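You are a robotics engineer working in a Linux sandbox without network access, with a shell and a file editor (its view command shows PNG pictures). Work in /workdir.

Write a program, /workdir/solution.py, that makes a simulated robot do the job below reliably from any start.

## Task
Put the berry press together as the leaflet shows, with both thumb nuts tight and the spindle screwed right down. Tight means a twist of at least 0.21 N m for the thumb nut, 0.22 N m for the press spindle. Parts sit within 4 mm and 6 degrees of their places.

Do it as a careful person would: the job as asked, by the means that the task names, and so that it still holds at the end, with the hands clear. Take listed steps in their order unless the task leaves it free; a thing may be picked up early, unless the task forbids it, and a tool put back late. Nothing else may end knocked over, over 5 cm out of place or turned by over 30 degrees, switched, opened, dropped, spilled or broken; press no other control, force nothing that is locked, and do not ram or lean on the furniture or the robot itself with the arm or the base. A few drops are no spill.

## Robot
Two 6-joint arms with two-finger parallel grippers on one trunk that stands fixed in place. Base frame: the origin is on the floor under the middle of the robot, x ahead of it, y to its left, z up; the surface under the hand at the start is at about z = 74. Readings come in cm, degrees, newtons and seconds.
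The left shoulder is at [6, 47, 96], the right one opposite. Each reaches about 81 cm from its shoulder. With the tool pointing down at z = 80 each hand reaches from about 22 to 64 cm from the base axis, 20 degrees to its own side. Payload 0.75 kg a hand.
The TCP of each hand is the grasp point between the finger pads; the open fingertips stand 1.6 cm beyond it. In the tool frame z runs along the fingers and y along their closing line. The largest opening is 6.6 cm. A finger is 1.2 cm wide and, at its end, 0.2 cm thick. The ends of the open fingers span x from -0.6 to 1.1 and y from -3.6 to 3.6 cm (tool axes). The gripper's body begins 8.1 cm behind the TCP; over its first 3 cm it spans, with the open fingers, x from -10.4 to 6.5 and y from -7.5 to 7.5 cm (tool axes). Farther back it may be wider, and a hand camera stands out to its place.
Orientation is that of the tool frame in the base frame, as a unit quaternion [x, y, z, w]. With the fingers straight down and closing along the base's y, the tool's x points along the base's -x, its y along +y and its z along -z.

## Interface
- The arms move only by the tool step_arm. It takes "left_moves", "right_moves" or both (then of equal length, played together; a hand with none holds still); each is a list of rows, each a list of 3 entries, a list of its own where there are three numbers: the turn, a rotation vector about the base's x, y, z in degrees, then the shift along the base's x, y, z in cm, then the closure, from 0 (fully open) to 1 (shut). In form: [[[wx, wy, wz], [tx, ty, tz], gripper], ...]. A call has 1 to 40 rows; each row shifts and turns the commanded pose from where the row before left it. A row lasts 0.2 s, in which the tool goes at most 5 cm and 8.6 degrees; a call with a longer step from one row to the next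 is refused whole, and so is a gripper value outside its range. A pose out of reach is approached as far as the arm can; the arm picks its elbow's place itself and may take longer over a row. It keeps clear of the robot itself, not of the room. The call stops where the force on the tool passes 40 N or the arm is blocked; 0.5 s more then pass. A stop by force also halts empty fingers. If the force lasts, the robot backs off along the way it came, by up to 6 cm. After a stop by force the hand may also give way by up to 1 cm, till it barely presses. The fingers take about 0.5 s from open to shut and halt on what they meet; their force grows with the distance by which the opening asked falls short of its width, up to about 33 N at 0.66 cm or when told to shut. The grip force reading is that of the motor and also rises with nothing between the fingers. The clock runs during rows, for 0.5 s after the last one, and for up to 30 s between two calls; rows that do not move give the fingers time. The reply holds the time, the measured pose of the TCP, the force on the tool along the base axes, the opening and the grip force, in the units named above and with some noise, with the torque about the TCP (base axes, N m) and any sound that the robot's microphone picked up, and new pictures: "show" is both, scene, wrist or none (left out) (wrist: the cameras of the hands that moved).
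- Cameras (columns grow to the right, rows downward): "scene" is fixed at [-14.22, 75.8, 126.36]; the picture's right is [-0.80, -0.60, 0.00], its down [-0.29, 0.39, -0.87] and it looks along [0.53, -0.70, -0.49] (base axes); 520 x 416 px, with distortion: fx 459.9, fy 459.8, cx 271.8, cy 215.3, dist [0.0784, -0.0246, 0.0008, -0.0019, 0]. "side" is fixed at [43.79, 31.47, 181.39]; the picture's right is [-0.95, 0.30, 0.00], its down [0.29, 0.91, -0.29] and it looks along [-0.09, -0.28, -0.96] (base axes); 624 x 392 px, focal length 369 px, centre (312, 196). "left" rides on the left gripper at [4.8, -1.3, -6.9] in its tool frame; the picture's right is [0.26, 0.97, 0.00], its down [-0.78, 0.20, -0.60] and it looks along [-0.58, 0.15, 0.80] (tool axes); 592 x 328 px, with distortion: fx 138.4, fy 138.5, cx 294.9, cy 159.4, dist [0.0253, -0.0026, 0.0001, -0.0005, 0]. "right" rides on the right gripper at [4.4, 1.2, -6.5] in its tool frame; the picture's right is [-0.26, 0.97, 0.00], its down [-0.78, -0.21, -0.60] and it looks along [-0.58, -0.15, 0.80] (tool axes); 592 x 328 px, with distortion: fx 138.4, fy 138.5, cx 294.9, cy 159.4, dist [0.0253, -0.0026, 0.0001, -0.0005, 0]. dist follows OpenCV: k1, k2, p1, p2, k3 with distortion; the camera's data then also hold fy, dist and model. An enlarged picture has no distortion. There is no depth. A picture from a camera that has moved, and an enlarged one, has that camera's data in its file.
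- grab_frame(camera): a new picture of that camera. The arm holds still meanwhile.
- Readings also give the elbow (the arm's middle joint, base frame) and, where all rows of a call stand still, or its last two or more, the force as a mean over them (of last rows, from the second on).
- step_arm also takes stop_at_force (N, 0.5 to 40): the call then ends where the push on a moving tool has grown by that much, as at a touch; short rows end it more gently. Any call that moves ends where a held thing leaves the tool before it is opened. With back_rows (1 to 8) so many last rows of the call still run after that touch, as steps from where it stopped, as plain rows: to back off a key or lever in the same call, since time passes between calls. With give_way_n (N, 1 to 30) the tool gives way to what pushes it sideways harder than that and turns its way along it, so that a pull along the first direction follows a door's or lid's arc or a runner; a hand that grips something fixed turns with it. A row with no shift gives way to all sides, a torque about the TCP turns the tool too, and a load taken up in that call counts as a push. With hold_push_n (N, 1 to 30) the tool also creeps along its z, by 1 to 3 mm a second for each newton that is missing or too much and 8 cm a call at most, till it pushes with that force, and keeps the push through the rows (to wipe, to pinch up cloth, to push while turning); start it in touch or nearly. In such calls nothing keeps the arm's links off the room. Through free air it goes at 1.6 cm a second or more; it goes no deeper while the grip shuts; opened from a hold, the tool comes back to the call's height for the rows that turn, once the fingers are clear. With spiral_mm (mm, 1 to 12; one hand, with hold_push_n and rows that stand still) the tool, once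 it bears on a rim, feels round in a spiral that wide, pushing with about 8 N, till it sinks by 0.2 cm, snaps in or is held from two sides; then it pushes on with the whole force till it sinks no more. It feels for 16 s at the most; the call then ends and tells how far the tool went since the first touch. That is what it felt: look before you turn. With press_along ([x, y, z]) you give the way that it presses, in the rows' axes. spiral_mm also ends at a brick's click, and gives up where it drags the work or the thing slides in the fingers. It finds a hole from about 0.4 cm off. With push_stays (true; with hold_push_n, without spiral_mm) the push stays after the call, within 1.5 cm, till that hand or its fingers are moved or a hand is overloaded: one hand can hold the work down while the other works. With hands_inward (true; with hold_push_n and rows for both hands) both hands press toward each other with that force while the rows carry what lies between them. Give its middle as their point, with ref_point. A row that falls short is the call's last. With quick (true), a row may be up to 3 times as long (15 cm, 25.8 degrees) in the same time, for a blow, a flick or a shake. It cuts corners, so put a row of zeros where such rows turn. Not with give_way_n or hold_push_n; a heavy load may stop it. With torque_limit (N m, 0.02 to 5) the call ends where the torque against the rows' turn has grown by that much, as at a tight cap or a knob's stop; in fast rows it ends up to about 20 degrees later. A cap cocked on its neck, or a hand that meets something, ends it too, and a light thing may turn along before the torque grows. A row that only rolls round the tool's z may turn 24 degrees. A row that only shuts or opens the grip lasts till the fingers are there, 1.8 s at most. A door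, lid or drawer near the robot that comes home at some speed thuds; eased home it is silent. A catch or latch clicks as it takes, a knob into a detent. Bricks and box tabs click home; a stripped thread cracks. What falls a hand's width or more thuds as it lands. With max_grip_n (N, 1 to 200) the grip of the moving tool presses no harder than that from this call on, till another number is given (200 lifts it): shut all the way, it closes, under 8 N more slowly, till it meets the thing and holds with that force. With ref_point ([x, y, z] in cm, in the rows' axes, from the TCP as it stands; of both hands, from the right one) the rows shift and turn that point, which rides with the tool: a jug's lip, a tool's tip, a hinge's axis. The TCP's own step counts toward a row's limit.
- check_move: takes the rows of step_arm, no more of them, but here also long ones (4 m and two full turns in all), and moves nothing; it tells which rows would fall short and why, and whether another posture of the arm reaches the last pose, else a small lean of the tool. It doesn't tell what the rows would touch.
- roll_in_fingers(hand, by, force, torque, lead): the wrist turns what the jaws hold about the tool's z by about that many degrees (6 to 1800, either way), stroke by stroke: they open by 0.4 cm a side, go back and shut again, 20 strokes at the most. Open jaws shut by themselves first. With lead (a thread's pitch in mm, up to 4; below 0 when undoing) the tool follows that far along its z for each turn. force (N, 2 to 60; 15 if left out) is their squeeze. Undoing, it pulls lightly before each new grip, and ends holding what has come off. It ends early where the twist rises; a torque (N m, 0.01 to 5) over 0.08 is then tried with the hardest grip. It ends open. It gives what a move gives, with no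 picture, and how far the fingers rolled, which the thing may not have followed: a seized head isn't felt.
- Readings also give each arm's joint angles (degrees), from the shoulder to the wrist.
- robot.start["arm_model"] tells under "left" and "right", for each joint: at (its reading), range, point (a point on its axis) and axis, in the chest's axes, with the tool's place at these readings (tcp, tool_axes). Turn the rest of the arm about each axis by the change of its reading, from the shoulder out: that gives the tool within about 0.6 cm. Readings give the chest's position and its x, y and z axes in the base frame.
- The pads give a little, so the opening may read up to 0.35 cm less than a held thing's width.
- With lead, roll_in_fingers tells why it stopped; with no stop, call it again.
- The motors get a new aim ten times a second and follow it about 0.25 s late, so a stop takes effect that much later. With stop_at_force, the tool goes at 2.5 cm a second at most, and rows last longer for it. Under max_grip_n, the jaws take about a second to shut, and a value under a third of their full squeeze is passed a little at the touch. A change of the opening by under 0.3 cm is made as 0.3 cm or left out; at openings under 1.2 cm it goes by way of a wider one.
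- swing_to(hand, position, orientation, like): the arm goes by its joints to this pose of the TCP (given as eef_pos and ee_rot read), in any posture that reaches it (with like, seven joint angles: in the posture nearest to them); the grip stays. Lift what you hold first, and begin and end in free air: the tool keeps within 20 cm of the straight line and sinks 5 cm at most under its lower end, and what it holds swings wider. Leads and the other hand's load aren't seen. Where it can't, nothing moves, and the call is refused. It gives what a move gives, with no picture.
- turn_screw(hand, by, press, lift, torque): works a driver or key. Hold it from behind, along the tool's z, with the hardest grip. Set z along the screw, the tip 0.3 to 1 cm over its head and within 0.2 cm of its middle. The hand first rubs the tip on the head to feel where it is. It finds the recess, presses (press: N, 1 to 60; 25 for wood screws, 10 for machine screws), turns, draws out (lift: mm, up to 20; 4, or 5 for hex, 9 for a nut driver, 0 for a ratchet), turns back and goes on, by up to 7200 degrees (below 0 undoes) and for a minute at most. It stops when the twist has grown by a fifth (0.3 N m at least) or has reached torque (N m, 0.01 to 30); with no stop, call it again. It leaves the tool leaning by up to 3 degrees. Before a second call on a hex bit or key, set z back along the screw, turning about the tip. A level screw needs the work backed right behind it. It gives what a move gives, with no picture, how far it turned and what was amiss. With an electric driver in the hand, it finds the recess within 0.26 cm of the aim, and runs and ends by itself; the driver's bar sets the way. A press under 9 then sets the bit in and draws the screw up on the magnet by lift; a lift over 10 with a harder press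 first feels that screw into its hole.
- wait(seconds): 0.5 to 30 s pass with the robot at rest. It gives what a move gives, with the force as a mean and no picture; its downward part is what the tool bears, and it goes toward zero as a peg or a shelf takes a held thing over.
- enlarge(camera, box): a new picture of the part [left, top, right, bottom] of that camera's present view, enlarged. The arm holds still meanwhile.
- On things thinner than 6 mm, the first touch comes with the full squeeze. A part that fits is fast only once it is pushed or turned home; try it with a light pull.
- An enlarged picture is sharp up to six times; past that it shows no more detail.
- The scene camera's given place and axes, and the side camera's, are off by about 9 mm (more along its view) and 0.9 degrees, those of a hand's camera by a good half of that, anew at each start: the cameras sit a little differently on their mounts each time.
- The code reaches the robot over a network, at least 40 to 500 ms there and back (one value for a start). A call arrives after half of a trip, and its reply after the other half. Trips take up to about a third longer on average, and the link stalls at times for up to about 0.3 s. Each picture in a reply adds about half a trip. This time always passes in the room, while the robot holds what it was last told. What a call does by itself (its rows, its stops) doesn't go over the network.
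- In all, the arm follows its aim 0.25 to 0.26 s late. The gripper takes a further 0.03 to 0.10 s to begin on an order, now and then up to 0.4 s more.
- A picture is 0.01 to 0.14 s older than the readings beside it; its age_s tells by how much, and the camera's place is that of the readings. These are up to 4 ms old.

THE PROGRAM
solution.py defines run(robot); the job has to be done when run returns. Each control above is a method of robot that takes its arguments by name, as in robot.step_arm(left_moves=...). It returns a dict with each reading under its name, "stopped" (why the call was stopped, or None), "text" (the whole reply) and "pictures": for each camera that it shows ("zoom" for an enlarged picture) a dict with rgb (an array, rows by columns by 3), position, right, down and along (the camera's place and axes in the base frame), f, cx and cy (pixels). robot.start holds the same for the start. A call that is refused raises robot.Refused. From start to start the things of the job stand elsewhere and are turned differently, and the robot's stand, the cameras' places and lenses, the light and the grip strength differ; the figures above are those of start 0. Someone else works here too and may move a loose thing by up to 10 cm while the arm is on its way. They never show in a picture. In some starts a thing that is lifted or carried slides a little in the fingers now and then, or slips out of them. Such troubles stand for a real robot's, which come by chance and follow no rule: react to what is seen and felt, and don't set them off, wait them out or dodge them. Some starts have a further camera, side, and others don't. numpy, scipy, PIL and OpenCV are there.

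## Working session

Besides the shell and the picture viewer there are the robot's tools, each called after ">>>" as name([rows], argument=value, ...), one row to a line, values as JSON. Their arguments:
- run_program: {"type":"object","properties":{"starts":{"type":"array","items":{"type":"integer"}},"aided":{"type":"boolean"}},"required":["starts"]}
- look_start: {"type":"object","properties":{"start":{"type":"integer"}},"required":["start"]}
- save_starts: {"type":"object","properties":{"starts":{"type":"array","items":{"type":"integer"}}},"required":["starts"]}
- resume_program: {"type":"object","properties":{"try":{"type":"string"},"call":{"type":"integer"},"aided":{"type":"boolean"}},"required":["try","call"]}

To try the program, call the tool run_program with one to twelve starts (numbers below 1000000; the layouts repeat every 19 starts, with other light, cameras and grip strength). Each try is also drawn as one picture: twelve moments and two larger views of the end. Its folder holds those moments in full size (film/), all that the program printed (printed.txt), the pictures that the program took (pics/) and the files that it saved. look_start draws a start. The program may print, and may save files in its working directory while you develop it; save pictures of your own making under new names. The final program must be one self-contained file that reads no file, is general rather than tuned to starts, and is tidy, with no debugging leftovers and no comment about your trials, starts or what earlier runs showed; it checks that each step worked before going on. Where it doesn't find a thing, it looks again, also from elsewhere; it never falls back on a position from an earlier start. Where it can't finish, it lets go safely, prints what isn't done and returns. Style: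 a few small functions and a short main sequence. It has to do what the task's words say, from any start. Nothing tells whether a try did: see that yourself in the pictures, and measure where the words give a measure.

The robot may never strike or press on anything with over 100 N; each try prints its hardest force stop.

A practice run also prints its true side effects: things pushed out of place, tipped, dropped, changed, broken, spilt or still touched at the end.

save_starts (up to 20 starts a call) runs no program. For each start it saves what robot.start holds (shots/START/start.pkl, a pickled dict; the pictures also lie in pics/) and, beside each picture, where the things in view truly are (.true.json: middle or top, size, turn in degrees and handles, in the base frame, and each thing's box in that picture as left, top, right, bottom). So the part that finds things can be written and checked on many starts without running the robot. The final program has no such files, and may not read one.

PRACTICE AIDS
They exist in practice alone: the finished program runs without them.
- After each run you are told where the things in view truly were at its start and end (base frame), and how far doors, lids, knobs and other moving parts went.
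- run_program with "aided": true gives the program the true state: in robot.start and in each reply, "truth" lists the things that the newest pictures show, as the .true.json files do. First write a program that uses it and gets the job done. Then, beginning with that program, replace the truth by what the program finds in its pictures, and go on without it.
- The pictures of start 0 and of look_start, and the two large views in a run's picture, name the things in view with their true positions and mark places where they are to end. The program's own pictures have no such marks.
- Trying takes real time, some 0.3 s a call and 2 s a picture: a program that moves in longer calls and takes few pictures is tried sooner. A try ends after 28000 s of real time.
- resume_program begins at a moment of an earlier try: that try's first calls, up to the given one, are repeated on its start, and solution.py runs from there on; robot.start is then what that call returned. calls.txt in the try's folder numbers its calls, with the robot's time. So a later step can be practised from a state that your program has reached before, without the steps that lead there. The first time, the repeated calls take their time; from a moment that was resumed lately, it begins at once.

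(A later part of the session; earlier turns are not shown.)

```bash
cd /workdir; cat dev/arm.py dev/plan.py
```

```text
from world import *


# ------------------------------------------------------------------ one arm
# Joints: waist, shoulder (from upright), elbow (from straight), forearm roll, wrist pitch, wrist roll.

STIFFNESS = 2.3                                            # of shoulder and elbow, N m per degree
STICTION = np.array([0.13, 0.95, 0.42, 0.1, 0.12, 0.1])  # how far a joint's aim must lead it before it moves
DRAG = np.array([0, -0.33, -0.03, 0, 0, 0])                # the lead in the middle of that band


def ease(s):
    s = np.clip(s, 0, 1)
    return s * s * (3 - 2 * s)


class Hand:
    """An arm with its gripper and camera, in the world's frame.

    errors: true less read, as learnt from the pictures: six joints, the shoulder's place, a step of the camera's mount."""

    def __init__(self, robot, side, base):
        self.robot, self.side, self.base = robot, side, base
        model = robot.start['arm_model'][side]
        points = np.array(model['point'] + [model['tcp']])[[1, 3, 5, 7]]
        self.shoulder, self.lengths = points[0] + robot.start['chest position'], norm(np.diff(points, axis=0), axis=1)
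        self.first_doubt = np.diag(np.square([1.5, 1.5, 2, 4, 3, 4, 1.2, 1.2, 0.6, 0, 0, 0, 0, 0, 0]))
        self.errors, self.doubt = np.zeros(15), self.first_doubt + np.diag(np.square([0] * 9 + [0.35, 0.35, 0.6, 0.4, 0.4, 0.4]))
        self.stray, self.closure, self.load, self.hold = np.zeros(15), 0., None, None
        self.read = self.aim = self.solve(self.read_pose(robot.start))
        self.drift = 10
        self.note(robot.start)
        self.mount = inv(self.read_pose(robot.start)) @ View(robot.start['pictures'][side]).read
        self.lens = View(robot.start['pictures'][side])

    # -- kinematics in the robot's base frame, and in the world's

    def chain(self, q):
        upper, fore, hand = self.lengths
        waist, shoulder, elbow, roll, pitch, twist = np.moveaxis(q, -1, 0)
        return shift(*self.shoulder) @ rz(waist) @ ry(shoulder) @ shift(z=upper) @ ry(elbow) @ shift(z=fore) @ rz(roll) @ ry(pitch) @ shift(z=hand) @ rz(twist)

    def solve(self, T):
        upper, fore, hand = self.lengths
        x, y, z = np.moveaxis(T[..., :3, 3] - hand * T[..., :3, 2] - self.shoulder, -1, 0)
        elbow = np.arccos(np.clip((x * x + y * y + z * z - upper ** 2 - fore ** 2) / (2 * upper * fore), -1, 1))
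        shoulder = np.arctan2(np.hypot(x, y), z) - np.arctan2(fore * np.sin(elbow), upper + fore * np.cos(elbow))
        R = ry(-np.degrees(shoulder + elbow)) @ rz(-np.degrees(np.arctan2(y, x))) @ T
        return np.degrees(np.stack([np.arctan2(y, x), shoulder, elbow, np.arctan2(R[..., 1, 2], R[..., 0, 2]),
                                    np.arccos(np.clip(R[..., 2, 2], -1, 1)), np.arctan2(R[..., 2, 1], -R[..., 2, 0])], -1))

    def tool_at(self, read, errors=None):
        errors = self.errors if errors is None else errors
        return self.base @ shift(*errors[6:9]) @ self.chain(read + errors[:6])

    def camera_at(self, read, errors=None):
        errors = self.errors if errors is None else errors
        return self.tool_at(read, errors) @ self.mount @ motion(errors[9:])

    def joints_for(self, tools):
        """The readings at which the tool truly has these poses."""
        return self.solve(inv(self.base @ shift(*self.errors[6:9])) @ tools) - self.errors[:6]

    def slopes(self):
        """Steps of the camera, in its own axes, per unit of each error."""
        moved = np.array([self.camera_at(self.read, self.errors + 0.01 * e) for e in np.eye(15)])
        return gap(shift(), inv(self.camera_at(self.read)) @ moved).T / 0.01

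    @property
    def pose(self):
        return self.tool_at(self.read)

    def strain(self, tools):
        """How awkward these tool poses are for the arm; infinite where it can't hold them well."""
        _, shoulder, elbow, roll, pitch, twist = np.moveaxis(self.joints_for(tools), -1, 0)
        cost = (np.maximum(48 - elbow, 0) / 16) ** 2 + ((180 - lean(tools)) / 40) ** 2 + (roll / 60) ** 2 + (20 / pitch) ** 2 + (twist / 150) ** 4
        fine = (elbow > 26) & (elbow < 135) & (shoulder < 77) & (np.abs(roll) < 150) & (pitch > 16) & (pitch < 118) & (np.abs(twist) < 165)
        return np.where(fine & (lean(tools) > 95), cost, np.inf)

    # -- readings

    def read_pose(self, reply):
        T = shift(*reply[self.side + '_eef_pos'])
        T[:3, :3] = Rotation.from_quat(reply[self.side + '_ee_rot']).as_matrix()
        return T

    def moved_to(self, read):
        travel = np.abs(read - self.read).max()
        self.doubt = self.doubt + np.diag(np.square([0.1] * 6 + [0.06] * 3 + [0] * 6)) * (0.05 + travel / 30)
        self.read, self.drift = read, self.drift + (travel / 10) ** 2
        self.carry_load()

    def carry_load(self):
        if self.load:
            self.load.pose = self.pose @ self.hold

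    def note(self, reply, free=True):
        """Takes a reply in. In free air the force tells how far shoulder and elbow lag, and so where the motors aim."""
        self.moved_to(self.solve(self.read_pose(reply)))
        self.opening, self.torque = reply[self.side + '_finger_gap'], np.array(reply[self.side + '_ft_torque'])
        self.force = np.array(reply.get(self.side + '_mean force', reply[self.side + '_contact_force']))
        wrists = self.chain(self.read + np.vstack([np.zeros(6), np.eye(6) / 100])) @ [0, 0, -self.lengths[2], 1]
        weight = self.load.kind.weight if self.load else 0
        self.lead = (wrists[0] - wrists[1:])[:, :3] @ (self.force + weight * UP) * np.degrees(1) / STIFFNESS * [0, 1, 1, 0, 0, 0]
        if free:
            self.drift = (self.drift + 0.05) / (self.drift + 1.05)
            self.aim = self.aim + self.drift * (self.read + self.lead - self.aim)

    # -- moving

    def leads(self, path):
        """How far the aims have to lead on this way through joint readings."""
        reach = norm(carry(self.chain(path[-1]), [0, 0, -10])[:2] - self.shoulder[:2])
        slip, leads = np.zeros(6), []
        for step in np.diff(path, axis=0, prepend=[self.read]):
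            slip = np.clip(slip + step / 0.12, -1, 1)
            leads.append((DRAG + slip * STICTION) * [1, reach / 55, 1, 1, 1, 1])
        return np.array(leads)

    def rows_to(self, aims):
        poses = self.chain(np.vstack([self.aim, aims]))
        steps, self.aim = gap(poses[:-1], poses[1:]), aims[-1]
        parts = np.ceil(np.maximum(norm(steps[:, :3], axis=1) / 4.9, norm(steps[:, 3:], axis=1) / 8.5) + 1e-6).astype(int)
        return [[list(step[3:]), list(step[:3]), self.closure] for step in np.repeat(steps / parts[:, None], parts, axis=0)]

    def send(self, rows, free, **options):
        for first in range(0, len(rows), 40):
            reply = self.robot.step_arm(**{self.side + '_moves': rows[first:first + 40]}, **options)
            self.note(reply, free and first + 40 >= len(rows))
            if reply['stopped']:
                self.aim, self.drift = self.read + self.lead, 10
                return reply['stopped']

    def follow(self, path, free=True, **options):
        """Runs through joint readings, a row each; tells why it was stopped, if it was."""
        return self.send(self.rows_to(path + self.leads(path)) + [[[0, 0, 0], [0, 0, 0], self.closure]] * 2, free, **options)

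    def line(self, *goals, pace=1.5):
        """Joint readings along straight ways from pose to pose, at about `pace` cm a row."""
        poses = [self.pose]
        for goal in goals:
            step = gap(poses[-1], goal)
            rows = int(np.ceil(max(norm(step[:3]) / pace, norm(step[3:]) / 4) + 1e-6))
            poses += list(nudge(poses[-1], ease(np.arange(1, rows + 1) / rows)[:, None] * step))
        return self.joints_for(np.array(poses[1:]))

    def move(self, goal, within=0.3, pace=1.5):
        """Goes straight to a pose through free air; tries again while it is farther off than that."""
        for _ in range(3):
            if self.follow(self.line(goal, pace=pace)):
                return False
            if norm(gap(self.pose, goal)[:3] * [1, 1, 0.6]) < within:
                return True
        return norm(gap(self.pose, goal)[:3]) < 0.5 + within

    def open_to(self, opening, at=None, **options):
        """Moves the fingers, with the joints at rest in the middle of their friction."""
        rows = self.rows_to((self.read if at is None else self.joints_for(at)) + self.leads(self.read[None]))
        self.closure = float(np.clip(1 - opening / WIDEST, 0, 1))
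        self.send(rows + [[[0, 0, 0], [0, 0, 0], self.closure]], False, **options)

    def picture(self, points=None):
        """What the hand's camera sees; enlarged to these points, if any are given."""
        if points is None:
            view = View(self.robot.grab_frame(camera=self.side)['pictures'][self.side])
        else:
            size, self.lens.pose = self.lens.size, self.camera_at(self.read)
            pixels = np.clip(self.lens.project(points), 0, size)
            half = size / 2 * np.clip(((np.ptp(pixels, axis=0) + 16) / size).max(), 1 / 5, 1)
            middle = np.clip((pixels.min(0) + pixels.max(0)) / 2, half, size - half)
            frame = np.round(np.r_[middle - half, middle + half]).astype(int).tolist()
            view = View(self.robot.enlarge(camera=self.side, box=frame)['pictures']['zoom'])
        return self.own(view)

    def own(self, view):
        self.moved_to(self.solve(view.read @ inv(self.mount)))
        view.hand, view.joints, view.opening, view.pose = self, self.read, self.opening, self.camera_at(self.read)
        return view
from arm import *


# ------------------------------------------------------------------ planning

Hop = namedtuple('Hop', 'hand grasp width spot turn')
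Hop.__doc__ = """One pick and place: the tool's pose in the part's axes, and how the part is turned on the spot where it is let go."""


def way_out(tools):
    """The way on which open fingers leave what lies between them: as nearly up as their closing line allows."""
    closing = tools[..., :3, 1]
    return unit(UP - closing * closing[..., 2:])


def backed(tools, distance):
    result = tools.copy()
    result[..., :3, 3] += way_out(tools) * np.asarray(distance)[..., None]
    return result


def hover_height(kind, pose, tools):
    """How far the fingers have to back off to be clear of the part."""
    tips = tools[..., :3, 3] + TIP_Z * tools[..., :3, 2]
    return np.clip(carry(pose, kind.model.cloud)[:, 2].max() - tips[..., 2] + 1.5, 3, 8)


def levelled(kind, pose):
    """A round part's pose, spun so that its y is level."""
    side = np.cross(UP, pose[:3, 2])
    if not kind.round or norm(side) < 0.03:
        return pose
    x, y, _ = side @ pose[:3, :3]
    return pose @ rz(np.degrees(np.arctan2(-x, y)))


def in_sight(hand, tools, points):
    """The share of these points that the hand's camera has in the band between its fingers and the picture's top."""
    x, y, z = np.moveaxis(carry(inv(tools), points) - hand.mount[:3, 3], -1, 0)
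    return ((x > -0.45 * z) & (x < 0.24 * z) & (np.abs(y) < 1.5 * z)).mean(-1)


def grasp_costs(hand, kind, spot, cloud):
    """The cost of every grasp (rows) on every look-alike (columns) of a part on this spot."""
    pose, rise = spot.pose, spot.rise
    tools = pose @ kind.turns @ kind.grasps[:, None]
    costs = hand.strain(tools) + (np.abs(tools[..., 2, 1]) / 0.5) ** 2
    some = np.nonzero(costs < 12)
    tools, opening = tools[some], kind.widths[some[0]] + PLAY
    stages = [tools, backed(tools, 1.2), backed(tools, hover_height(kind, pose, tools)), shift(z=rise / 2 + 0.7) @ tools, shift(z=rise + 1.5) @ tools]
    cost = np.max([costs[some]] + [hand.strain(stage) for stage in (stages[2], stages[4])], axis=0)
    if spot.on:
        cost += 3 * np.maximum(1 - in_sight(hand, stages[4], carry(spot.on.pose, BASE.samples)) / 0.35, 0) ** 2
    cloud = cloud[norm(cloud - pose[:3, 3], axis=1) < 26 + rise]
    room = np.where(cost < 12, 2., 0)
    for k, stage in enumerate(stages):
        free = room > 0.1
        around = np.vstack([cloud, carry(pose, kind.model.cloud)]) if k in (1, 2) else cloud
        room[free] = np.minimum(room[free], tool_room(stage[free], opening[free], around))
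    costs = np.full(costs.shape, np.inf)
    costs[some] = np.where(room > 0.1, cost + (0.3 / np.maximum(room, 0.1)) ** 2, np.inf)
    return costs


def parking(kind, cloud):
    """Free spots where a part can be put down, to be taken again otherwise or by the other hand."""
    around = cKDTree(cloud[cloud[:, 2] > 0.3])
    spots = [spot for spot in SOCKETS.get(kind, []) if around.query(carry(spot.pose, [0, 0, 5.5]))[0] > 1.6]
    places = sorted(grid(np.arange(-16, 9, 3), np.arange(-30, 31, 3)), key=lambda p: np.hypot(p[0] + 14, p[1]))
    for index, rest in enumerate(kind.rests[:2] if kind not in SOCKETS else []):
        for yaw in [0] if kind.round and not index else range(0, 360 if kind.round else 180, 30):
            chosen = []
            for x, y in places:
                pose = shift(x, y) @ rz(yaw) @ rest
                points = carry(pose, kind.model.cloud[::3])
                if len(chosen) < 4 and all(np.hypot(x - u, y - v) > 8 for u, v in chosen) and floor_at(points * 1.03).min() == 0 \
                        and around.query(points, distance_upper_bound=2.5)[0].min() > 2.5:
                    chosen.append((x, y))
                    spots.append(Spot(pose, cost=3 * index))
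    return spots


def plan(hands, part, seat, cloud):
    """The first hop of the cheapest chain of hops that brings the part to its seat, or None."""
    kind = part.kind
    start = Spot(levelled(kind, part.pose), part.socket().rise if part.socket() else 0)
    spots, tables = [], []
    for batch in (lambda: [start, seat]), (lambda: parking(kind, cloud)):
        for spot in batch():
            spots.append(spot)
            tables.append([grasp_costs(hand, kind, spot, cloud) for hand in hands])
        best = np.min(tables, axis=3)
        hops = best[:, None] + best + kind.costs + np.array([spot.cost + 4 for spot in spots])[:, None, None]
        cheapest, onward = hops.min((2, 3)), np.where(np.arange(len(spots)) == 1, 0, np.inf)
        for _ in range(3):
            onward = np.minimum(onward, (cheapest + onward).min(1))
        to = (cheapest[0] + onward).argmin()
        if cheapest[0, to] + onward[to] < 11:
            break
    if np.isfinite(cheapest[0, to] + onward[to]):
        h, g = np.unravel_index(hops[0, to].argmin(), hops.shape[2:])
        taken, put = (kind.turns[tables[k][h][g].argmin()] for k in (0, to))
        grasp = inv(part.pose) @ start.pose @ taken @ kind.grasps[g]
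        return Hop(hands[h], grasp, kind.widths[g], spots[to], put @ kind.grasps[g] @ inv(grasp))


def route(hand, goal, cloud):
    """Joint readings for a way through free air to these, raised as far as is needed to pass over things."""
    def path(rise, rows):
        s = np.arange(1, rows + 1)[:, None] / rows
        wait = 0.12 if rise else 0
        return hand.read + (goal - hand.read) * ease((s - wait) / (1 - 2 * wait)) + ease(np.minimum(s, 1 - s) / 0.3) * rise * np.array([0, -1, 0, 0, 0.4, 0])

    def room(tools):
        free = tool_room(tools, max(hand.opening, WIDEST * (1 - hand.closure)), cloud)
        if hand.load:
            points = carry(tools @ hand.hold, hand.load.kind.model.cloud[::2])
            free = np.minimum(free, np.minimum(tree.query(points, distance_upper_bound=3)[0], open_room(points)).min(1))
        return free

    tree, ends = cKDTree(cloud), hand.tool_at(np.array([hand.read, goal]))
    tried = []
    for rise in (0, 3, 6, 10, 15, 22):
        tools = hand.tool_at(path(rise, 40))
        from_ends = norm(tools[:, None, :3, 3] - ends[:, :3, 3], axis=2)
        lack = (np.minimum(1.5, (np.minimum(room(ends), 1.5) - 0.3 + 0.2 * from_ends).min(1)) - room(tools)).max()
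        steps = gap(tools[:-1], tools[1:])
        tried.append((lack, rise, 1 + int(40 * max(norm(steps[:, :3], axis=1).max() / 4, norm(steps[:, 3:], axis=1).max() / 8))))
        if lack < 0:
            break
    _, rise, rows = min(tried)
    return path(rise, max(rows, 3))


def viewpoint(hand, target, distance, cloud, slant=0):
    """Joint readings at which the hand's camera has the target in clear view, about `slant` degrees from above."""
    way, tilt, roll, extra = grid(np.arange(0, 360, 15), np.arange(0, 76, 7.5), np.arange(0, 360, 30), [0, 4, 8, 14]).T
    tools = shift(*target) @ rz(way) @ ry(180 - tilt) @ rz(roll) @ motion(np.outer(distance + extra, [0, 0, -1, 0, 0, 0])) @ ry(8) @ shift(*-hand.mount[:3, 3])
    costs = hand.strain(tools) + ((tilt - slant) / 20) ** 2 + extra / 4 + (norm(hand.joints_for(tools) - hand.read, axis=1) / 120) ** 2
    order = np.argsort(costs)[:min(300, np.isfinite(costs).sum())]
    free = order[tool_room(tools[order], WIDEST, cloud) > 3]
    return hand.joints_for(tools[free[0]]) if len(free) else None
```

```bash
cd /workdir; cat dev/see.py
```

```text
from plan import *
from scipy.linalg import block_diag


# ------------------------------------------------------------------ seeing

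RNG = np.random.default_rng(0)


def best_step(view, edges, frame, slopes, doubt, rounds=4, count=1500):
    """Searches, from coarse to fine, for the errors that bring edges onto the picture's.

    The edges move by `slopes @ errors` in the frame's axes; `doubt` is the errors' covariance."""
    root = np.linalg.cholesky(doubt + 1e-9 * np.eye(len(doubt)))
    if len(edges.point) < 8:
        return np.zeros(len(doubt))
    thin = Edges(*(x[::1 + len(edges.point) // 250] for x in edges))
    sway = norm(view.pull(thin.point, view.across(thin.point, thin.along), frame) @ slopes @ root, axis=1).mean()
    pool, size = np.zeros((1, len(doubt))), 1.3
    for _ in range(rounds):
        draws = np.vstack([pool, pool[RNG.integers(len(pool), size=count)] + size * RNG.standard_normal((count, len(doubt)))])
        steps = draws @ (slopes @ root).T
        slack = max(2, 2 ** round(np.log2(0.5 * size * sway + 1e-9)))
        scores = view.rate(thin, frame @ motion(steps) @ inv(frame), slack)
        seen = np.linalg.pinv(slopes @ root, 1e-3) @ steps.T
        pool = seen.T[np.argsort(-scores * np.exp(-(seen ** 2).sum(0) / 150))[:25]]
        size *= 0.45
    return root @ pool[0]


TINTS = dict(  # log (red / green), log (blue / green) and log green, each less the board's
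    floor=[(0, 0, 0), (0, 0, -0.5), (-0.41, 0.04, 0.25), (-0.41, 0.04, -0.3), (-0.14, 0.01, -0.1), (-0.28, 0.03, 0), (-0.2, 0.15, -1.2)],
    blue=[(-0.38, 0.31, 0.2), (-0.3, 0.25, -0.4)], steel=[(-0.23, 0.18, 0.6), (-0.17, 0.13, 0.1), (-0.12, 0.09, -0.3)],
    beech=[(-0.2, -0.02, 0.7), (-0.1, -0.08, 0.55), (-0.02, -0.13, 0.25), (0.03, -0.18, -0.1)],
    oak=[(0.1, -0.29, -0.1), (0.06, -0.22, 0.3), (0, -0.15, 0.5)], brass=[(-0.25, -0.1, 0.8), (-0.23, -0.2, 0.7), (-0.15, -0.38, 0.6), (0, -0.55, 0.3), (0.05, -0.6, -0.2)])
TINTS['bright'] = TINTS['steel']
TILTS = np.array([shift()] + [turn(axis, sign * angle) for angle in (12, 25, 40, 55) for sign in (1, -1) for axis in (0, 1)])


def tints(rgb):
    red, green, blue = np.moveaxis(np.log(np.clip(rgb, 0, 255) + 5), -1, 0)
    return np.stack([red - green, blue - green, green], -1)


def dropped(kind, turns, places):
    """Poses with these turns that have the part's middle over these places and touch the floor."""
    poses = turns.copy()
    poses[:, :3, 3] = np.c_[places, np.zeros(len(places))] - turns[:, :3, :3] @ kind.model.middle
    points = carry(poses, kind.model.cloud[::1 + len(kind.model.cloud) // 80])
    poses[:, 2, 3] += (floor_at(points) - points[..., 2]).max(1)
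    return poses, np.ptp(floor_at(points), axis=1) > 0


def distinct(kind, poses, scores, count, apart):
    """Indices of the best poses that differ from each other."""
    order, chosen = np.argsort(-scores)[:3000], []
    corners = carry(poses[order], kind.model.corners)
    while len(order) and len(chosen) < count:
        chosen.append(order[0])
        far = norm(corners - corners[0], axis=2).max(1) > apart
        order, corners = order[far], corners[far]
    return np.array(chosen, int)


def guesses(kind, view, likeness):
    """Resting poses at which a part would cover the pixels that look like it; the best first."""
    def alike(points, every=1):
        u, v = np.moveaxis(np.clip(view.project(points) + 1.5, 0, view.size + 1).astype(int), -1, 0)
        return padded[kind.stuff_of[::every], v, u].mean(-1)

    def cover(poses):
        return alike(carry(poses, kind.samples))

    padded = np.pad(likeness, ((0, 0), (1, 1), (1, 1)), constant_values=0.2)
    places, poses = grid(np.arange(-25, 15, 0.6), np.arange(-48, 48, 0.6)), []
    for rest in kind.rests:
        upright = kind.round and abs(rest[2, 2]) > 0.99
        for T in rz(np.arange(0, 1 if upright else 360, 10)) @ rest:
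            marks = (kind.samples[::7] - kind.model.middle) @ T[:3, :3].T + carry(rest, kind.model.middle) * UP
            likely = np.argsort(-alike(np.c_[places, floor_at(places)][:, None] + marks, 7))[:30]
            poses.append(dropped(kind, np.tile(T, (30, 1, 1)), places[likely])[0])
    poses = np.concatenate(poses)
    poses = poses[distinct(kind, poses, cover(poses), 12, 1.5)]
    which, tilt, x, y = grid(range(len(poses)), range(len(TILTS)), span(0.8, 0.4), span(0.8, 0.4)).T
    which, tilt = which.astype(int), tilt.astype(int)
    poses, on_edge = dropped(kind, TILTS[tilt] @ poses[which], carry(poses, [kind.model.middle])[which, 0, :2] + np.c_[x, y])
    scores = cover(poses) * np.where(tilt == 0, 1, np.where(on_edge, 0.97, 0.8))
    best = scores.reshape(-1, 25).argmax(1) + np.arange(0, len(poses), 25)
    sockets = [spot.pose for spot in SOCKETS.get(kind, [])]
    poses, scores = np.array([*poses[best], *sockets]), np.array([*scores[best], *(1.2 * cover(T) for T in sockets)])
    best = distinct(kind, poses, scores, 60, 0.3)
    return poses[best], scores[best]


def resting_doubt(kind, pose, sideways=0.4):
    """The doubt of a part that was just found: small in height and tilt where it lies flat on one level."""
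    floors = floor_at(carry(pose, kind.model.cloud))
    flat = min(norm(rest[2, :3] - pose[2, :3]) for rest in kind.rests) < 0.02 and np.ptp(floors) == 0
    return spread((sideways, sideways, 0.1 if flat else 0.3), (1.5, 1.5, 6) if flat else 7, inv(pose) @ shift(*carry(pose, kind.model.middle)))


def sliding(far):
    """The doubt of a thing that may have slid about that far."""
    return spread((far, far, 0), (0, 0, 7 * far))


def standing_parts():
    """The base, and the staves and posts in their stands."""
    return [Part(BASE, shift(), sliding(0.1)), *(Part(STAVE, slot, spread((0.04, 0.04, 0.01), 0.7)) for slot in RACK), *(Part(POST, stand, sliding(0.2)) for stand in POST_STANDS)]


def find_board(picture, table_height=74):
    """The pose of the robot's base frame in the world's, from a fixed camera."""
    view, tried = View(picture), []
    scene = GROUND + [(part.kind.model, part.pose) for part in standing_parts()]
    for x, y, yaw in grid([35, 47, 59], [-16, -4, 8], [-15, 0, 15]):
        board = shift(x, y, table_height - TABLE_Z) @ rz(yaw)
        view.pose = inv(board) @ view.read
        edges = view.outline(scene, range(1, len(scene)), 12)
        steps = grid(span(7, 1), span(7, 1), [0], [0], [0], [-5, 0, 5])
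        scores = view.rate(edges, motion(steps), 8)
        tried += [(scores[k], board @ motion(steps[k])) for k in np.argsort(-scores)[:2]]
    found = []
    for _, board in sorted(tried, key=lambda t: -t[0])[:6]:
        view.pose = inv(board) @ view.read
        edges = view.outline(scene, range(1, len(scene)))
        move = motion(best_step(view, edges, shift(), np.eye(6), spread(1, (0.5, 0.5, 2))))
        found.append((view.rate(edges, move[None], 2)[0], board @ move))
    board = max(found, key=lambda t: t[0])[1]
    return inv(shift(*board[:2, 3], table_height - TABLE_Z) @ rz(np.degrees(np.arctan2(board[1, 0], board[0, 0]))))


class Bench:
    """All that is believed about the hands and the parts."""

    def __init__(self, robot):
        base = find_board(robot.start['pictures']['scene'])
        self.hands, self.parts = [Hand(robot, side, base) for side in ('left', 'right')], standing_parts()
        self.base = self.parts[0]
        self.seats = {kind: [Spot(place, rise, on=self.base) for place in places] for kind, (places, rise) in SEATS.items()}

    def scene(self, view):
        """The ground, the parts and the four pieces of the fingers, as they stood for a hand's picture."""
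        hand = view.hand
        tool, view.pose = hand.tool_at(view.joints), hand.camera_at(view.joints)
        return (GROUND + [(part.kind.model, tool @ hand.hold if part is hand.load else part.pose) for part in self.parts]
                + [(model, tool @ shift(y=side * view.opening / 2)) for model, side in FINGERS])

    def index(self, part):
        return len(GROUND) + self.parts.index(part)

    def landmarks(self, *without):
        """The board, its stands and the parts that lie still."""
        return [1, 2] + [self.index(part) for part in self.parts if part not in (*without, *(hand.load for hand in self.hands))]

    def riders(self, part):
        """A part with what is seated on it."""
        return [other for other in self.parts if other is part or other.seat and other.seat.on is part]

    def fingertips(self):
        return len(GROUND) + len(self.parts) + np.arange(2)

    def adjust(self, thing, step):
        thing.stray = thing.stray + step
        if thing in self.hands:
            thing.errors = thing.errors + step
        else:
            move = thing.pose @ motion(step) @ inv(thing.pose)
            for part in self.riders(thing):
                part.pose = move @ part.pose
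        for hand in self.hands:
            if hand.load is thing:
                hand.hold = hand.hold @ motion(step)
            hand.carry_load()

    def equations(self, view, wanted, things, reach):
        """For each edge point: how it moves with the things' steps, how far it is off (both in units of its noise), and a weight."""
        hand, edges = view.hand, view.outline(self.scene(view), wanted)
        if not len(edges.point):
            return np.zeros((0, sum(len(thing.stray) for thing in things) + 2))
        across, miss, weight = view.match(edges, round(reach * max(1, view.f[0] / 300)))
        columns = []
        for thing in things:
            if thing is hand:
                columns.append(-view.pull(edges.point, across, view.pose) @ hand.slopes())
                columns[-1][np.isin(edges.thing, [*self.fingertips(), hand.load and self.index(hand.load)]), :9] = 0
            else:
                columns.append(np.isin(edges.thing, [*map(self.index, self.riders(thing))])[:, None] * view.pull(edges.point, across, thing.pose))
        noise = np.hypot(0.35, 0.025 * view.f[0] / norm(edges.point - view.pose[:3, 3], axis=1))
        found, expected = np.bincount(edges.thing, weight)[edges.thing], np.bincount(edges.thing)[edges.thing]
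        return np.c_[np.c_[np.hstack(columns), miss] / noise[:, None], weight / (1 + found / 40) * np.clip(5 * found / expected - 0.5, 0, 1)]

    def refine(self, views, wanted, things, reaches=(4, 3, 2)):
        """Least squares: adjusts the things till the wanted edges lie on the pictures'. Returns the doubts that remain."""
        prior = inv(block_diag(*(thing.doubt + 1e-8 * np.eye(len(thing.stray)) for thing in things)))
        ends = np.cumsum([len(thing.stray) for thing in things])
        blocks = [slice(end - len(thing.stray), end) for thing, end in zip(things, ends)]
        for reach in reaches:
            rows = np.vstack([self.equations(view, wanted, things, reach) for view in views])
            J, miss, step = rows[:, :-2], rows[:, -2], np.zeros(len(prior))
            for width in (reach, 2, 1.5, 1.5):
                weight = rows[:, -1] / (1 + ((miss - J @ step) / (1.5 * width)) ** 2) ** 2
                certainty = prior + J.T * weight @ J
                step = np.linalg.solve(certainty, J.T * weight @ miss - prior @ np.concatenate([thing.stray for thing in things]))
            for thing, block in zip(things, blocks):
                self.adjust(thing, step[block])
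        doubt = inv(certainty)
        return [doubt[block, block] for block in blocks]

    def settle(self, views, wanted, things, reaches=(4, 3, 2)):
        """Refines, and takes the outcome as what is believed from now on."""
        for thing, doubt in zip(things, self.refine(views, wanted, things, reaches)):
            thing.doubt, thing.stray = doubt, 0 * thing.stray

    def support(self, view, wanted):
        """The share of these things' edges that the picture bears out."""
        edges = view.outline(self.scene(view), wanted, 3)
        if not len(edges.point):
            return 0.
        _, miss, weight = view.match(edges, 4)
        tolerance = np.hypot(0.7, 0.06 * view.f[0] / norm(edges.point - view.pose[:3, 3], axis=1))
        return float(np.minimum(2 * weight, 1) @ np.exp(-0.5 * (miss / tolerance) ** 2) / (len(miss) + 8))

    def calibrate(self, views):
        """Finds how the camera sits on its hand, from the outlines of the fingers."""
        hand, view = views[0].hand, views[0]
        edges = view.outline(self.scene(view), self.fingertips(), 3)
        self.adjust(hand, np.r_[np.zeros(9), best_step(view, edges, view.pose, -np.eye(6), hand.doubt[9:, 9:])])
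        self.settle(views, self.fingertips(), [hand], (4, 3, 2, 2))
        return min(self.support(view, self.fingertips()) for view in views)

    def localize(self, view, wanted):
        """Finds where the hand truly is, from the landmarks in a wide picture; casts wider while they aren't borne out."""
        hand, tried = view.hand, []
        doubt = hand.doubt
        for attempt in range(8):
            hand.doubt = doubt + hand.first_doubt * (attempt / 6) ** 2
            edges = view.outline(self.scene(view), wanted)
            effort = (3, 600) if np.trace(hand.doubt) < 15 else (6, 3000)
            self.adjust(hand, best_step(view, edges, view.pose, -hand.slopes(), hand.doubt, *effort))
            self.refine([view], wanted, [hand])
            support = self.support(view, wanted)
            tried.append((support - min(hand.stray @ np.linalg.solve(doubt, hand.stray) / 300, 0.15), support, hand.stray, hand.doubt))
            self.adjust(hand, -hand.stray)
            if tried[-1][0] > 0.4 or attempt and len(edges.point) < 100:
                break
        _, support, step, hand.doubt = max(tried, key=lambda t: t[0])
        self.adjust(hand, step)
        return support

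    def likeness(self, view, kind):
        """How much each pixel looks like each stuff of this kind of part; it counts little on known things and far from the board."""
        width, height = view.size // 4
        rays = view.rays(4 * grid(range(height), range(width))[:, ::-1] + 1.5)
        which = cast(self.scene(view), view.pose[:3, 3], rays)[2].reshape(height, width)
        x, y, _ = (view.pose[:3, 3] + rays * (1 - view.pose[2, 3]) / np.minimum(rays[:, 2:], -0.01)).T
        taken = (which > 1) | ((np.abs(x + 5) > 23) | (np.abs(y) > 52)).reshape(height, width)
        taken = cv2.resize(np.float32(taken), tuple(view.size)) > 0.3
        tint = tints(view.rgb)
        if view.f[0] == view.hand.lens.f[0] and (which == 1).sum() > 60:
            view.hand.board_tint = np.median(cv2.resize(tint, (width, height))[which == 1], axis=0)
        tint = np.float32((tint - view.hand.board_tint) * [1, 1, 0.15])
        apart = {name: np.min([norm(tint - np.float32([r, b, 0.15 * g]), axis=2) for r, b, g in shades], axis=0) for name, shades in TINTS.items()}
        nearest = np.min(list(apart.values()), axis=0)
        likes = (np.clip(0.5 + (apart['floor'] - apart[stuff]) / 0.08, 0, 1) * np.clip(1.5 - (apart[stuff] - nearest) / 0.06, 0, 1) for stuff in kind.stuffs)
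        return np.array([cv2.GaussianBlur(np.where(taken, 0.2, like), (0, 0), view.f[0] / 150) for like in likes])

    def try_pose(self, views, kind, pose):
        """A part fitted from this pose on, and how well the last of the pictures bears it out."""
        part = Part(kind, pose, resting_doubt(kind, pose))
        self.parts.append(part)
        self.track(views[-1], part)
        self.refine(views, [self.index(part)], [part], (3, 2, 2))
        part.stray = np.zeros(6)
        return self.support(views[-1], [self.index(part)]), self.parts.pop()

    def identify(self, view, kind):
        """The best fit of a part of this kind to what no known thing accounts for in the picture."""
        poses, covers = guesses(kind, view, self.likeness(view, kind))
        if covers[0] < 0.5:
            return 0, None
        nudges, scores = motion(grid(*[span(0.4, 0.2)] * 3, [0], [0], [0])), []
        for pose, cover in zip(poses, covers):
            edges = view.outline(GROUND[:2] + [(kind.model, pose)], [2], 6)
            scores.append(cover * view.rate(edges, nudges, 4).max())
        fits = [(self.try_pose([view], kind, poses[k]), covers[k]) for k in np.argsort(scores)[-6:]]
        return max(((support * min(cover + 0.2, 1), part) for (support, part), cover in fits), key=lambda fit: fit[0])

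    def cloud(self, *without):
        """Points on all that stands in the way, with the front edge of the robot's own platform."""
        platform = carry(self.hands[0].base, grid([18], np.arange(-60, 60, 1.), [77.5, 83.5]))
        return np.vstack([STANDS.cloud, platform] + [carry(part.pose, part.kind.model.cloud) for part in self.parts if part not in without])

    def track(self, view, part):
        edges = view.outline(self.scene(view), [*map(self.index, self.riders(part))])
        self.adjust(part, best_step(view, edges, part.pose, np.eye(6), part.doubt, 3, 600))

    def look(self, hand, part=None, also=np.zeros((0, 3))):
        """Corrects the hand and the parts from a wide picture and an enlarged one of a part; tells how well that part is borne out."""
        views = [hand.picture()]
        if self.base.doubt[0, 0] > 0.2 ** 2:
            self.track(views[0], self.base)
        self.bearing = self.localize(views[0], self.landmarks(part))
        if part:
            views.append(hand.picture(np.vstack([part.corners, also])))
            self.track(views[1], part)
        for other in self.parts:
            other.loosen(sliding(0.01))
        self.settle(views, self.landmarks(part) + ([self.index(part)] if part else []), [hand, *self.parts])
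        return self.support(views[-1], [self.index(part)]) if part else views[0]

    def search(self, hand, kinds):
        """Looks for a part of each of these kinds that isn't known yet."""
        wide = self.look(hand)
        for kind in kinds:
            quality, part = self.identify(wide, kind)
            if quality > 0.3:
                close = hand.picture(part.middle + 1.3 * (part.corners - part.middle))
                quality, part = self.identify(close, kind)
                if quality > 0.42:
                    self.parts.append(part)
```

```bash
cd /workdir; cat dev/act.py dev/lab.py dev/e4.py dev/e2.py; cat build.sh lg.sh m.sh
```

```text
from see import *


# ------------------------------------------------------------------ handling

def travel(bench, hand, joints):
    hand.follow(route(hand, joints, bench.cloud(hand.load)))


def park(bench, hand):
    travel(bench, hand, np.array([0, -5, 90, 0, 80, 0.]))


def take_turn(bench, hand):
    """Gets the other hand out of the way."""
    other, = (h for h in bench.hands if h is not hand)
    if norm(other.read - [0, -5, 90, 0, 80, 0]) > 10:
        park(bench, other)


def get_bearings(bench, hand):
    """Calibrates the hand's camera on its fingers and finds the board from there."""
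    views = [hand.picture()]
    bench.calibrate(views)
    for opening in (1.5, 3.5):
        hand.open_to(opening)
        views.append(hand.picture(carry(hand.pose, grid([-1, 1.5], [-2.5, 2.5], [-3, 2]))))
    bench.calibrate(views)
    hand.open_to(WIDEST)
    bench.look(hand)
    return bench.bearing


def missing(bench):
    return [kind for kind in (HOOP, BEAM, RAM, POST, STAVE, SPINDLE, NUT) for _ in range(len(bench.seats[kind]) - sum(part.kind is kind for part in bench.parts))]


def survey(bench, targets):
    """Looks from one place after another till all parts are known."""
    for target in targets:
        if missing(bench):
            hand = min(bench.hands, key=lambda hand: norm(carry(hand.base, hand.shoulder) - target))
            joints = viewpoint(hand, target, 30, bench.cloud())
            if joints is not None:
                take_turn(bench, hand)
                travel(bench, hand, joints)
                bench.search(hand, missing(bench))
    return not missing(bench)


LOOKOUTS = [(-12, 18, 0), (-9, -14, 0), (-12, -28, 0), (4, -30, 0), (-14, -5, 0), (-8, -40, 0), (-8, 40, 0), (5, 25, 0)]


def grip(hand, part, hop):
    """Shuts the fingers on the part, which centres and squares it between them."""
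    hand.open_to(0, part.pose @ hop.grasp)
    if abs(hand.opening - hop.width + 0.15) > 0.35:
        return False
    pinch = shift(PAD_X, 0, 1)
    x, _, z, _, swing, _ = gap(shift(), inv(hand.pose @ pinch) @ part.pose @ hop.grasp @ pinch)
    hand.load, hand.hold, part.doubt = part, pinch @ shift(x, 0, z) @ ry(swing) @ inv(hop.grasp @ pinch), 0
    part.loosen(spread((0.15, 0.05, 0.15), (2, 2, 1.5), inv(hand.hold) @ pinch))
    hand.carry_load()
    return True


def take(bench, part, hop):
    hand, kind, socket = hop.hand, part.kind, part.socket()

    def tool(back=0):
        return backed(part.pose @ hop.grasp, back)

    height = hover_height(kind, part.pose, tool())
    take_turn(bench, hand)
    travel(bench, hand, hand.joints_for(tool(height + 2)))
    part.loosen(spread(0.05 if socket else 0.3, 1))
    if bench.look(hand, part) < 0.35:
        return False
    hand.open_to(hop.width + PLAY)
    hand.move(tool(height), 0.25)
    bench.look(hand, part)
    hand.move(tool(), 0.25, pace=0.8)
    if not grip(hand, part, hop):
        return False
    hand.follow(hand.line(shift(z=(socket.rise if socket else 0) + 2) @ hand.pose, pace=0.8))
    return True


def watch_load(bench, hand, hop):
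    """Finds how the load lies in the fingers, and where its spot is."""
    mouth = carry(shift(z=hop.spot.rise) @ hop.spot.pose @ hop.turn, hand.load.kind.model.corners * [1.3, 1.3, 0])
    hand.load.loosen(spread((0.1, 0.02, 0.1), (0.7, 2, 0.5), inv(hand.hold) @ shift(PAD_X, 0, 1)))
    return bench.look(hand, hand.load, mouth)


def height_over(part, spot):
    """How far the highest edge of a part's foot is over its spot."""
    foot = part.kind.model.corners * [0.85, 0.85, 0] * (not part.kind.round)
    return (carry(part.pose, foot)[:, 2] - carry(spot.pose, foot)[:, 2]).max()


def sink(hand, depth, step):
    """Goes straight down in steps, so short that it never presses hard, till it is there or the load is held up."""
    top = hand.pose
    while (before := top[2, 3] - hand.pose[2, 3]) < depth - 0.1:
        wanted = min(step, max(depth - before, 0.5))
        hand.follow(hand.line(shift(z=-before - wanted) @ top, pace=0.5), free=False)
        if top[2, 3] - hand.pose[2, 3] - before < 0.35 * wanted:
            break


def engage(bench, hop):
    """Brings the load's foot into the mouth of its spot; where it lands on the rim, lifts it and aims anew."""
    hand, part, spot = hop.hand, hop.hand.load, hop.spot

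    def tool(height, aside=(0, 0)):
        return shift(*aside, spot.rise + height) @ spot.pose @ hop.turn @ inv(hand.hold)

    travel(bench, hand, hand.joints_for(tool(5)))
    watch_load(bench, hand, hop)
    for attempt in range(8):
        hand.move(tool(1.2), 0.3)
        watch_load(bench, hand, hop)
        aside = RNG.standard_normal(2) * 0.03 * min(attempt, 4)
        hand.follow(hand.line(tool(0.6, aside), tool(-0.45, aside), pace=0.4), free=False)
        sink(hand, min(height_over(part, spot) - spot.rise + 1.1, 1), 0.6)
        bench.base.loosen(sliding(0.1))
        watch_load(bench, hand, hop)
        if height_over(part, spot) < max(spot.rise - 0.65, 0.3) or part.kind in (NUT, SPINDLE):
            return True
        hand.follow(hand.line(shift(z=1.5) @ hand.pose, pace=0.5), free=False)
    return False


def lower(bench, hop):
    hand, part = hop.hand, hop.hand.load
    if not engage(bench, hop):
        return False
    sink(hand, height_over(part, hop.spot) + 0.2, np.clip(hop.spot.rise / 5, 0.8, 2))
    bench.base.loosen(sliding(0.15))
    return height_over(part, hop.spot) < 0.5


def let_go(bench, hop):
    hand, part = hop.hand, hop.hand.load
    hand.open_to(hop.width + PLAY)
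    hand.load = None
    hand.follow(hand.line(backed(hand.pose, hover_height(part.kind, part.pose, hand.pose)), pace=0.8))
    hand.open_to(WIDEST)
    part.pose, part.doubt = hop.spot.pose @ hop.turn, 0
    part.loosen(spread((0.1, 0.1, 0.3), 2))
    return bench.look(hand, part)
from act import *
import pickle,time,os,sys,functools,traceback
np.set_printoptions(precision=2,suppress=True,linewidth=220)
KINDS={k.name:k for k in [*SEATS,BASE]}; KIND={'oak stave':STAVE,'basket hoop':HOOP,'press ram':RAM,'hollow post':POST,'press beam':BEAM,'thumb nut':NUT,'press spindle':SPINDLE}
BASES={0:(45,7),7:(45,7),10:(45,7),1:(45,2),11:(45,2),2:(50,-8),3:(40,-8),15:(40,-8),4:(40,2),5:(40,2),8:(40,2),6:(55,-3),9:(45,-13),16:(45,-13),12:(45,-3),13:(45,-3),14:(55,2),17:(55,2),18:(45,-8)}
class L: n=0; t=0; truth=[]; robot=None; bench=None; k=0; f=None; start=0; last={}
def log(*a):
    if L.f is None: L.f=open('log.txt','a')
    print(f'[{L.n} {L.t:.0f}s]',*a,file=L.f,flush=True)
class Rec:
    def __init__(s,robot):
        s.r=robot; s.start=robot.start; s.Refused=robot.Refused; L.robot=s; L.truth=robot.start.get('truth',[])
        L.start=int(os.getcwd().split('start')[-1])
    def __getattr__(s,n):
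        f=getattr(s.r,n)
        def g(**k):
            r=f(**k); L.n+=1; L.t=r.get('t',L.t); L.truth=r.get('truth') or L.truth
            if 't' in r: L.last=r
            if r.get('stopped'): log('STOPPED',r['stopped'])
            for line in r.get('text','').split('\n'):
                if 'sound' in line.lower() or 'heard' in line.lower(): log('SOUND',line)
            return r
        return g
def true_of(part):
    T=L.truth['things'] if isinstance(L.truth,dict) else L.truth
    c=[(np.array(t['centre'])-[*BASES[L.start%19],75.2]-part.middle,t) for t in T if KIND.get(t['name']) is part.kind and 'centre' in t]
    if not c: return ''
    d,t=min(c,key=lambda x:norm(x[0])); return f"true-est {d} tilt {t['tilt']} yaw {t['yaw']}"
class Pk(pickle.Pickler):
    def persistent_id(s,o):
        if isinstance(o,Kind): return ('kind',o.name)
        if o is L.robot and o is not None: return ('robot',)
class Up(pickle.Unpickler):
    def persistent_load(s,p): return KINDS[p[1]] if p[0]=='kind' else L.robot
    def find_class(s,m,n): return globals()[n] if n in globals() and not m.startswith(('numpy','scipy')) else super().find_class(m,n)
class Box: pass
def dump(o,name):
    mod=sys.modules.setdefault(Bench.__module__,Box())
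    for c in (Bench,Hand,Part,View,Spot,Hop,Edges): setattr(mod,c.__name__,c)
    with open(name,'wb') as f: Pk(f).dump(o)
def load(name): return Up(open(name,'rb')).load()
def checkpoint(bench,*more): dump((L.n,bench,*more),f'ck{L.n}.pkl'); log('CHECKPOINT')
def draw(bench,view,wanted=None,s=1):
    sc=bench.scene(view); e=view.outline(sc,wanted if wanted is not None else range(1,len(sc)-2),4)
    im=cv2.resize(np.clip(view.rgb,0,255).astype(np.uint8),None,fx=s,fy=s,interpolation=cv2.INTER_CUBIC)
    if len(e.point):
        _,miss,w=view.match(e,4)
        for p,m,ww in zip((view.project(e.point)+.5)*s-.5,miss,w):
            cv2.circle(im,(int(round(p[0])),int(round(p[1]))),1 if s>1 or view.f[0]>200 else 0,(0,255,0) if abs(m)<max(1.2,view.f[0]/250) and ww>.3 else (255,0,0),-1)
    return im
def wrap(owner,name,after=None,before=None):
    f=globals()[name] if owner is None else getattr(owner,name)
    @functools.wraps(f)
    def g(*a,**k):
        pre=before(*a,**k) if before else None
        r=f(*a,**k)
        if after: after(r,pre,*a,**k)
        return r
    if owner is None: globals()[name]=g
    else: setattr(owner,name,g)
SEEN=[]
def snap(bench,tag=''):
    os.makedirs('ov',exist_ok=True)
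    if SEEN:
        im=np.hstack([draw(bench,v) for v in SEEN[-2:]]); cv2.putText(im,f'{L.n} {tag}',(5,322),0,.5,(255,255,0),1)
        cv2.imwrite(f'ov/{L.n:04d}.jpg',im[...,::-1])
    SEEN.clear()
def slim(v):
    import copy
    w=copy.copy(v); w.maps={}; w.rgb=np.clip(v.rgb+.5,0,255).astype(np.uint8); return w
def keep(bench,views,*more):
    os.makedirs('st',exist_ok=True); lens=[h.lens for h in bench.hands]
    for h in bench.hands: h.lens=slim(h.lens); h.lens.rgb=None; h.lens.valid=None
    dump((bench,[slim(v) for v in views],*more),f'st/{L.n:04d}.pkl')
    for h,l in zip(bench.hands,lens): h.lens=l
def restore(name):
    b,views,*more=load(name)
    for v in views: v.rgb=v.rgb.astype(np.float32)
    return (b,views,*more)
def instrument():
    wrap(Hand,'picture',lambda r,pre,*a,**k:SEEN.append(r))
    def looked(r,pre,b,hand,part=None,*a,**k):
        if not part: r=0
        log(f'look {hand.side[0]} b{b.bearing:.2f} q{r:.2f} hand',gap(pre[0],hand.pose),*([part.kind.name,gap(pre[1],part.pose),'at',part.middle,f'lean {lean(part.pose):.1f}',true_of(part)] if part else []),'base',gap(shift(),b.base.pose)[[0,1,5]])
        keep(b,SEEN[-2:],b.parts.index(part) if part else None); snap(b,f'q{r:.2f}')
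    wrap(Bench,'look',looked,lambda b,hand,part=None,*a,**k:(hand.pose,part.pose if part else None))
    def ident(r,pre,b,view,kind):
        if r[1] is None or view.f[0]<139: return
        log(f'identify {kind.name} q{r[0]:.2f}',r[1].middle,f'lean {lean(r[1].pose):.0f}',true_of(r[1])); keep(b,[view],kind)
        b.parts.append(r[1]); os.makedirs('ov',exist_ok=True); cv2.imwrite(f'ov/{L.n:04d}i.jpg',draw(b,view,[b.index(r[1])])[...,::-1]); b.parts.pop()
    wrap(Bench,'identify',ident)
    wrap(Bench,'localize',lambda r,pre,b,v,w:log(f'localize q{r:.2f}',gap(pre,v.hand.pose)) if r<.4 else 0,lambda b,v,w:v.hand.pose)
    wrap(None,'get_bearings',lambda r,pre,b,h:(log(f'bearings q{r:.2f}',h.errors),snap(b)))
    def fol(r,pre,h,path,*a,**k):
        log(f'  follow {len(path)} miss',gap(h.tool_at(path[-1]),h.pose),'F',h.force.round(1),'M',h.torque,'lead',h.lead[1:3],*(['foot',h.load.pose[:3,3]] if h.load else []))
    wrap(Hand,'follow',fol)
    wrap(Hand,'open_to',lambda r,pre,h,o,*a,**k:log(f'  open {o:.2f} -> {h.opening} F{L.last[h.side+"_grasp_force"]}',gap(pre,h.pose)),lambda h,*a,**k:h.pose)
    def planned(r,pre,hands,part,seat,cloud):
        log('PLAN',part.kind.name,part.middle,*((r.hand.side,r.width,f'tilt {180-lean(part.pose@r.grasp):.0f}>{180-lean((r.spot.pose@r.turn)@r.grasp):.0f} to',(r.spot.pose@r.turn)[:3,3],r.hand.joints_for((r.spot.pose@r.turn)@r.grasp).round()) if r else ['NONE']))
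    wrap(None,'plan',planned)
def resume(robot,path):
    Rec(robot); L.n,*r=load('/workdir/runs/'+path); return r
def guarded(f):
    @functools.wraps(f)
    def g(robot):
        instrument()
        try: f(robot)
        except SystemExit: pass
        except Exception: t=traceback.format_exc(); log(t); print('CRASH',t[-350:])
    return g
def place(bench,kind,k,keep=False):
    seat=bench.seats[kind][k]
    part=min((p for p in bench.parts if p.kind is kind and not p.seat),key=lambda p:norm(p.middle))
    for n in range(3):
        hop=plan(bench.hands,part,seat,bench.cloud(part))
        if hop is None: raise SystemExit
        if not take(bench,part,hop): print('take failed'); raise SystemExit
        if keep and hop.spot is seat: checkpoint(bench,hop); return
        ok=lower(bench,hop); log('LOWERED',ok)
        if not ok: raise SystemExit
        let_go(bench,hop)
        if hop.spot is seat: break
    part.seat=seat; checkpoint(bench)
@guarded
def run(robot):
    bench=Bench(Rec(robot))
    for hand in bench.hands: get_bearings(bench,hand)
    survey(bench,LOOKOUTS); checkpoint(bench)
    p=[p for p in bench.parts if p.kind is BEAM][0]; p.pose=shift(*p.middle[:2])@rz(np.degrees(np.arctan2(p.pose[1,0],p.pose[0,0]))); p.loosen(spread(.3,1))
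    for kind,k in (POST,1),(POST,0),(BEAM,0): place(bench,kind,k)
    place(bench,NUT,1,True)
def place(bench,kind,k):
    seat=bench.seats[kind][k]
    part=min((p for p in bench.parts if p.kind is kind and not p.seat),key=lambda p:norm(p.middle))
    for n in range(3):
        hop=plan(bench.hands,part,seat,bench.cloud(part))
        if hop is None: return
        if not take(bench,part,hop): print('take failed'); raise SystemExit
        log('LOWERED',lower(bench,hop)); let_go(bench,hop)
        if hop.spot is seat: break
    part.seat=seat; checkpoint(bench)
@guarded
def run(robot):
    bench=Bench(Rec(robot))
    for hand in bench.hands: get_bearings(bench,hand)
    print(survey(bench,LOOKOUTS),[k.name for k in missing(bench)],L.n,L.t); checkpoint(bench)
    if 1:
        if L.start in (3,16):
            for kind,k in (POST,1),(POST,0),(BEAM,0): place(bench,kind,k)
        else:
            for k in (7,0,1,6,5,2,4,3): place(bench,STAVE,k)
            place(bench,HOOP,0); place(bench,RAM,0)
#!/bin/bash
# usage: build.sh file1 file2 ... -> solution.py
( echo "import os; os.environ['OMP_NUM_THREADS']=os.environ['OPENBLAS_NUM_THREADS']='1'"; for f in "$@"; do grep -v -E '^from (vis|kin2|geo|base0|core|world|arm|plan|see|act|lab) import' dev/$f; done ) > solution.py
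#!/bin/bash
# lg.sh run from to : compact log
awk -v a=$2 -v b=$3 '{n=substr($1,2)+0; if(n>=a&&n<=b)print}' runs/$1/log.txt | sed 's/ M \[[^]]*\]//; s/  */ /g; s/\[ /[/g; s/ \]/]/g; s/ hand \[[^]]*\]//; s/ lead \[[^]]*\]//; s/\(miss \[[^ ]* [^ ]* [^ ]*\)[^]]*/\1/; s/ [0-9]*s\]/]/; s/0\./\./g; s/follow/f/' | grep -v ' open ' | cut -c1-200
#!/bin/bash
# m.sh run pattern cols [scale] : montage of overlays
python - "$@" <<'P'
import sys,glob,cv2; sys.path.insert(0,'/workdir/dev'); from ld import mont
fs=[]
for p in sys.argv[2].split(','): fs+=sorted(glob.glob(f'/workdir/runs/{sys.argv[1]}/ov/{p.zfill(4) if p.isdigit() else p}.jpg'))
print([f.split('/')[-1][:-4] for f in fs]); mont([cv2.imread(f) for f in fs],int(sys.argv[3]),rgb=False,s=float(sys.argv[4]) if len(sys.argv)>4 else 1)
P
```

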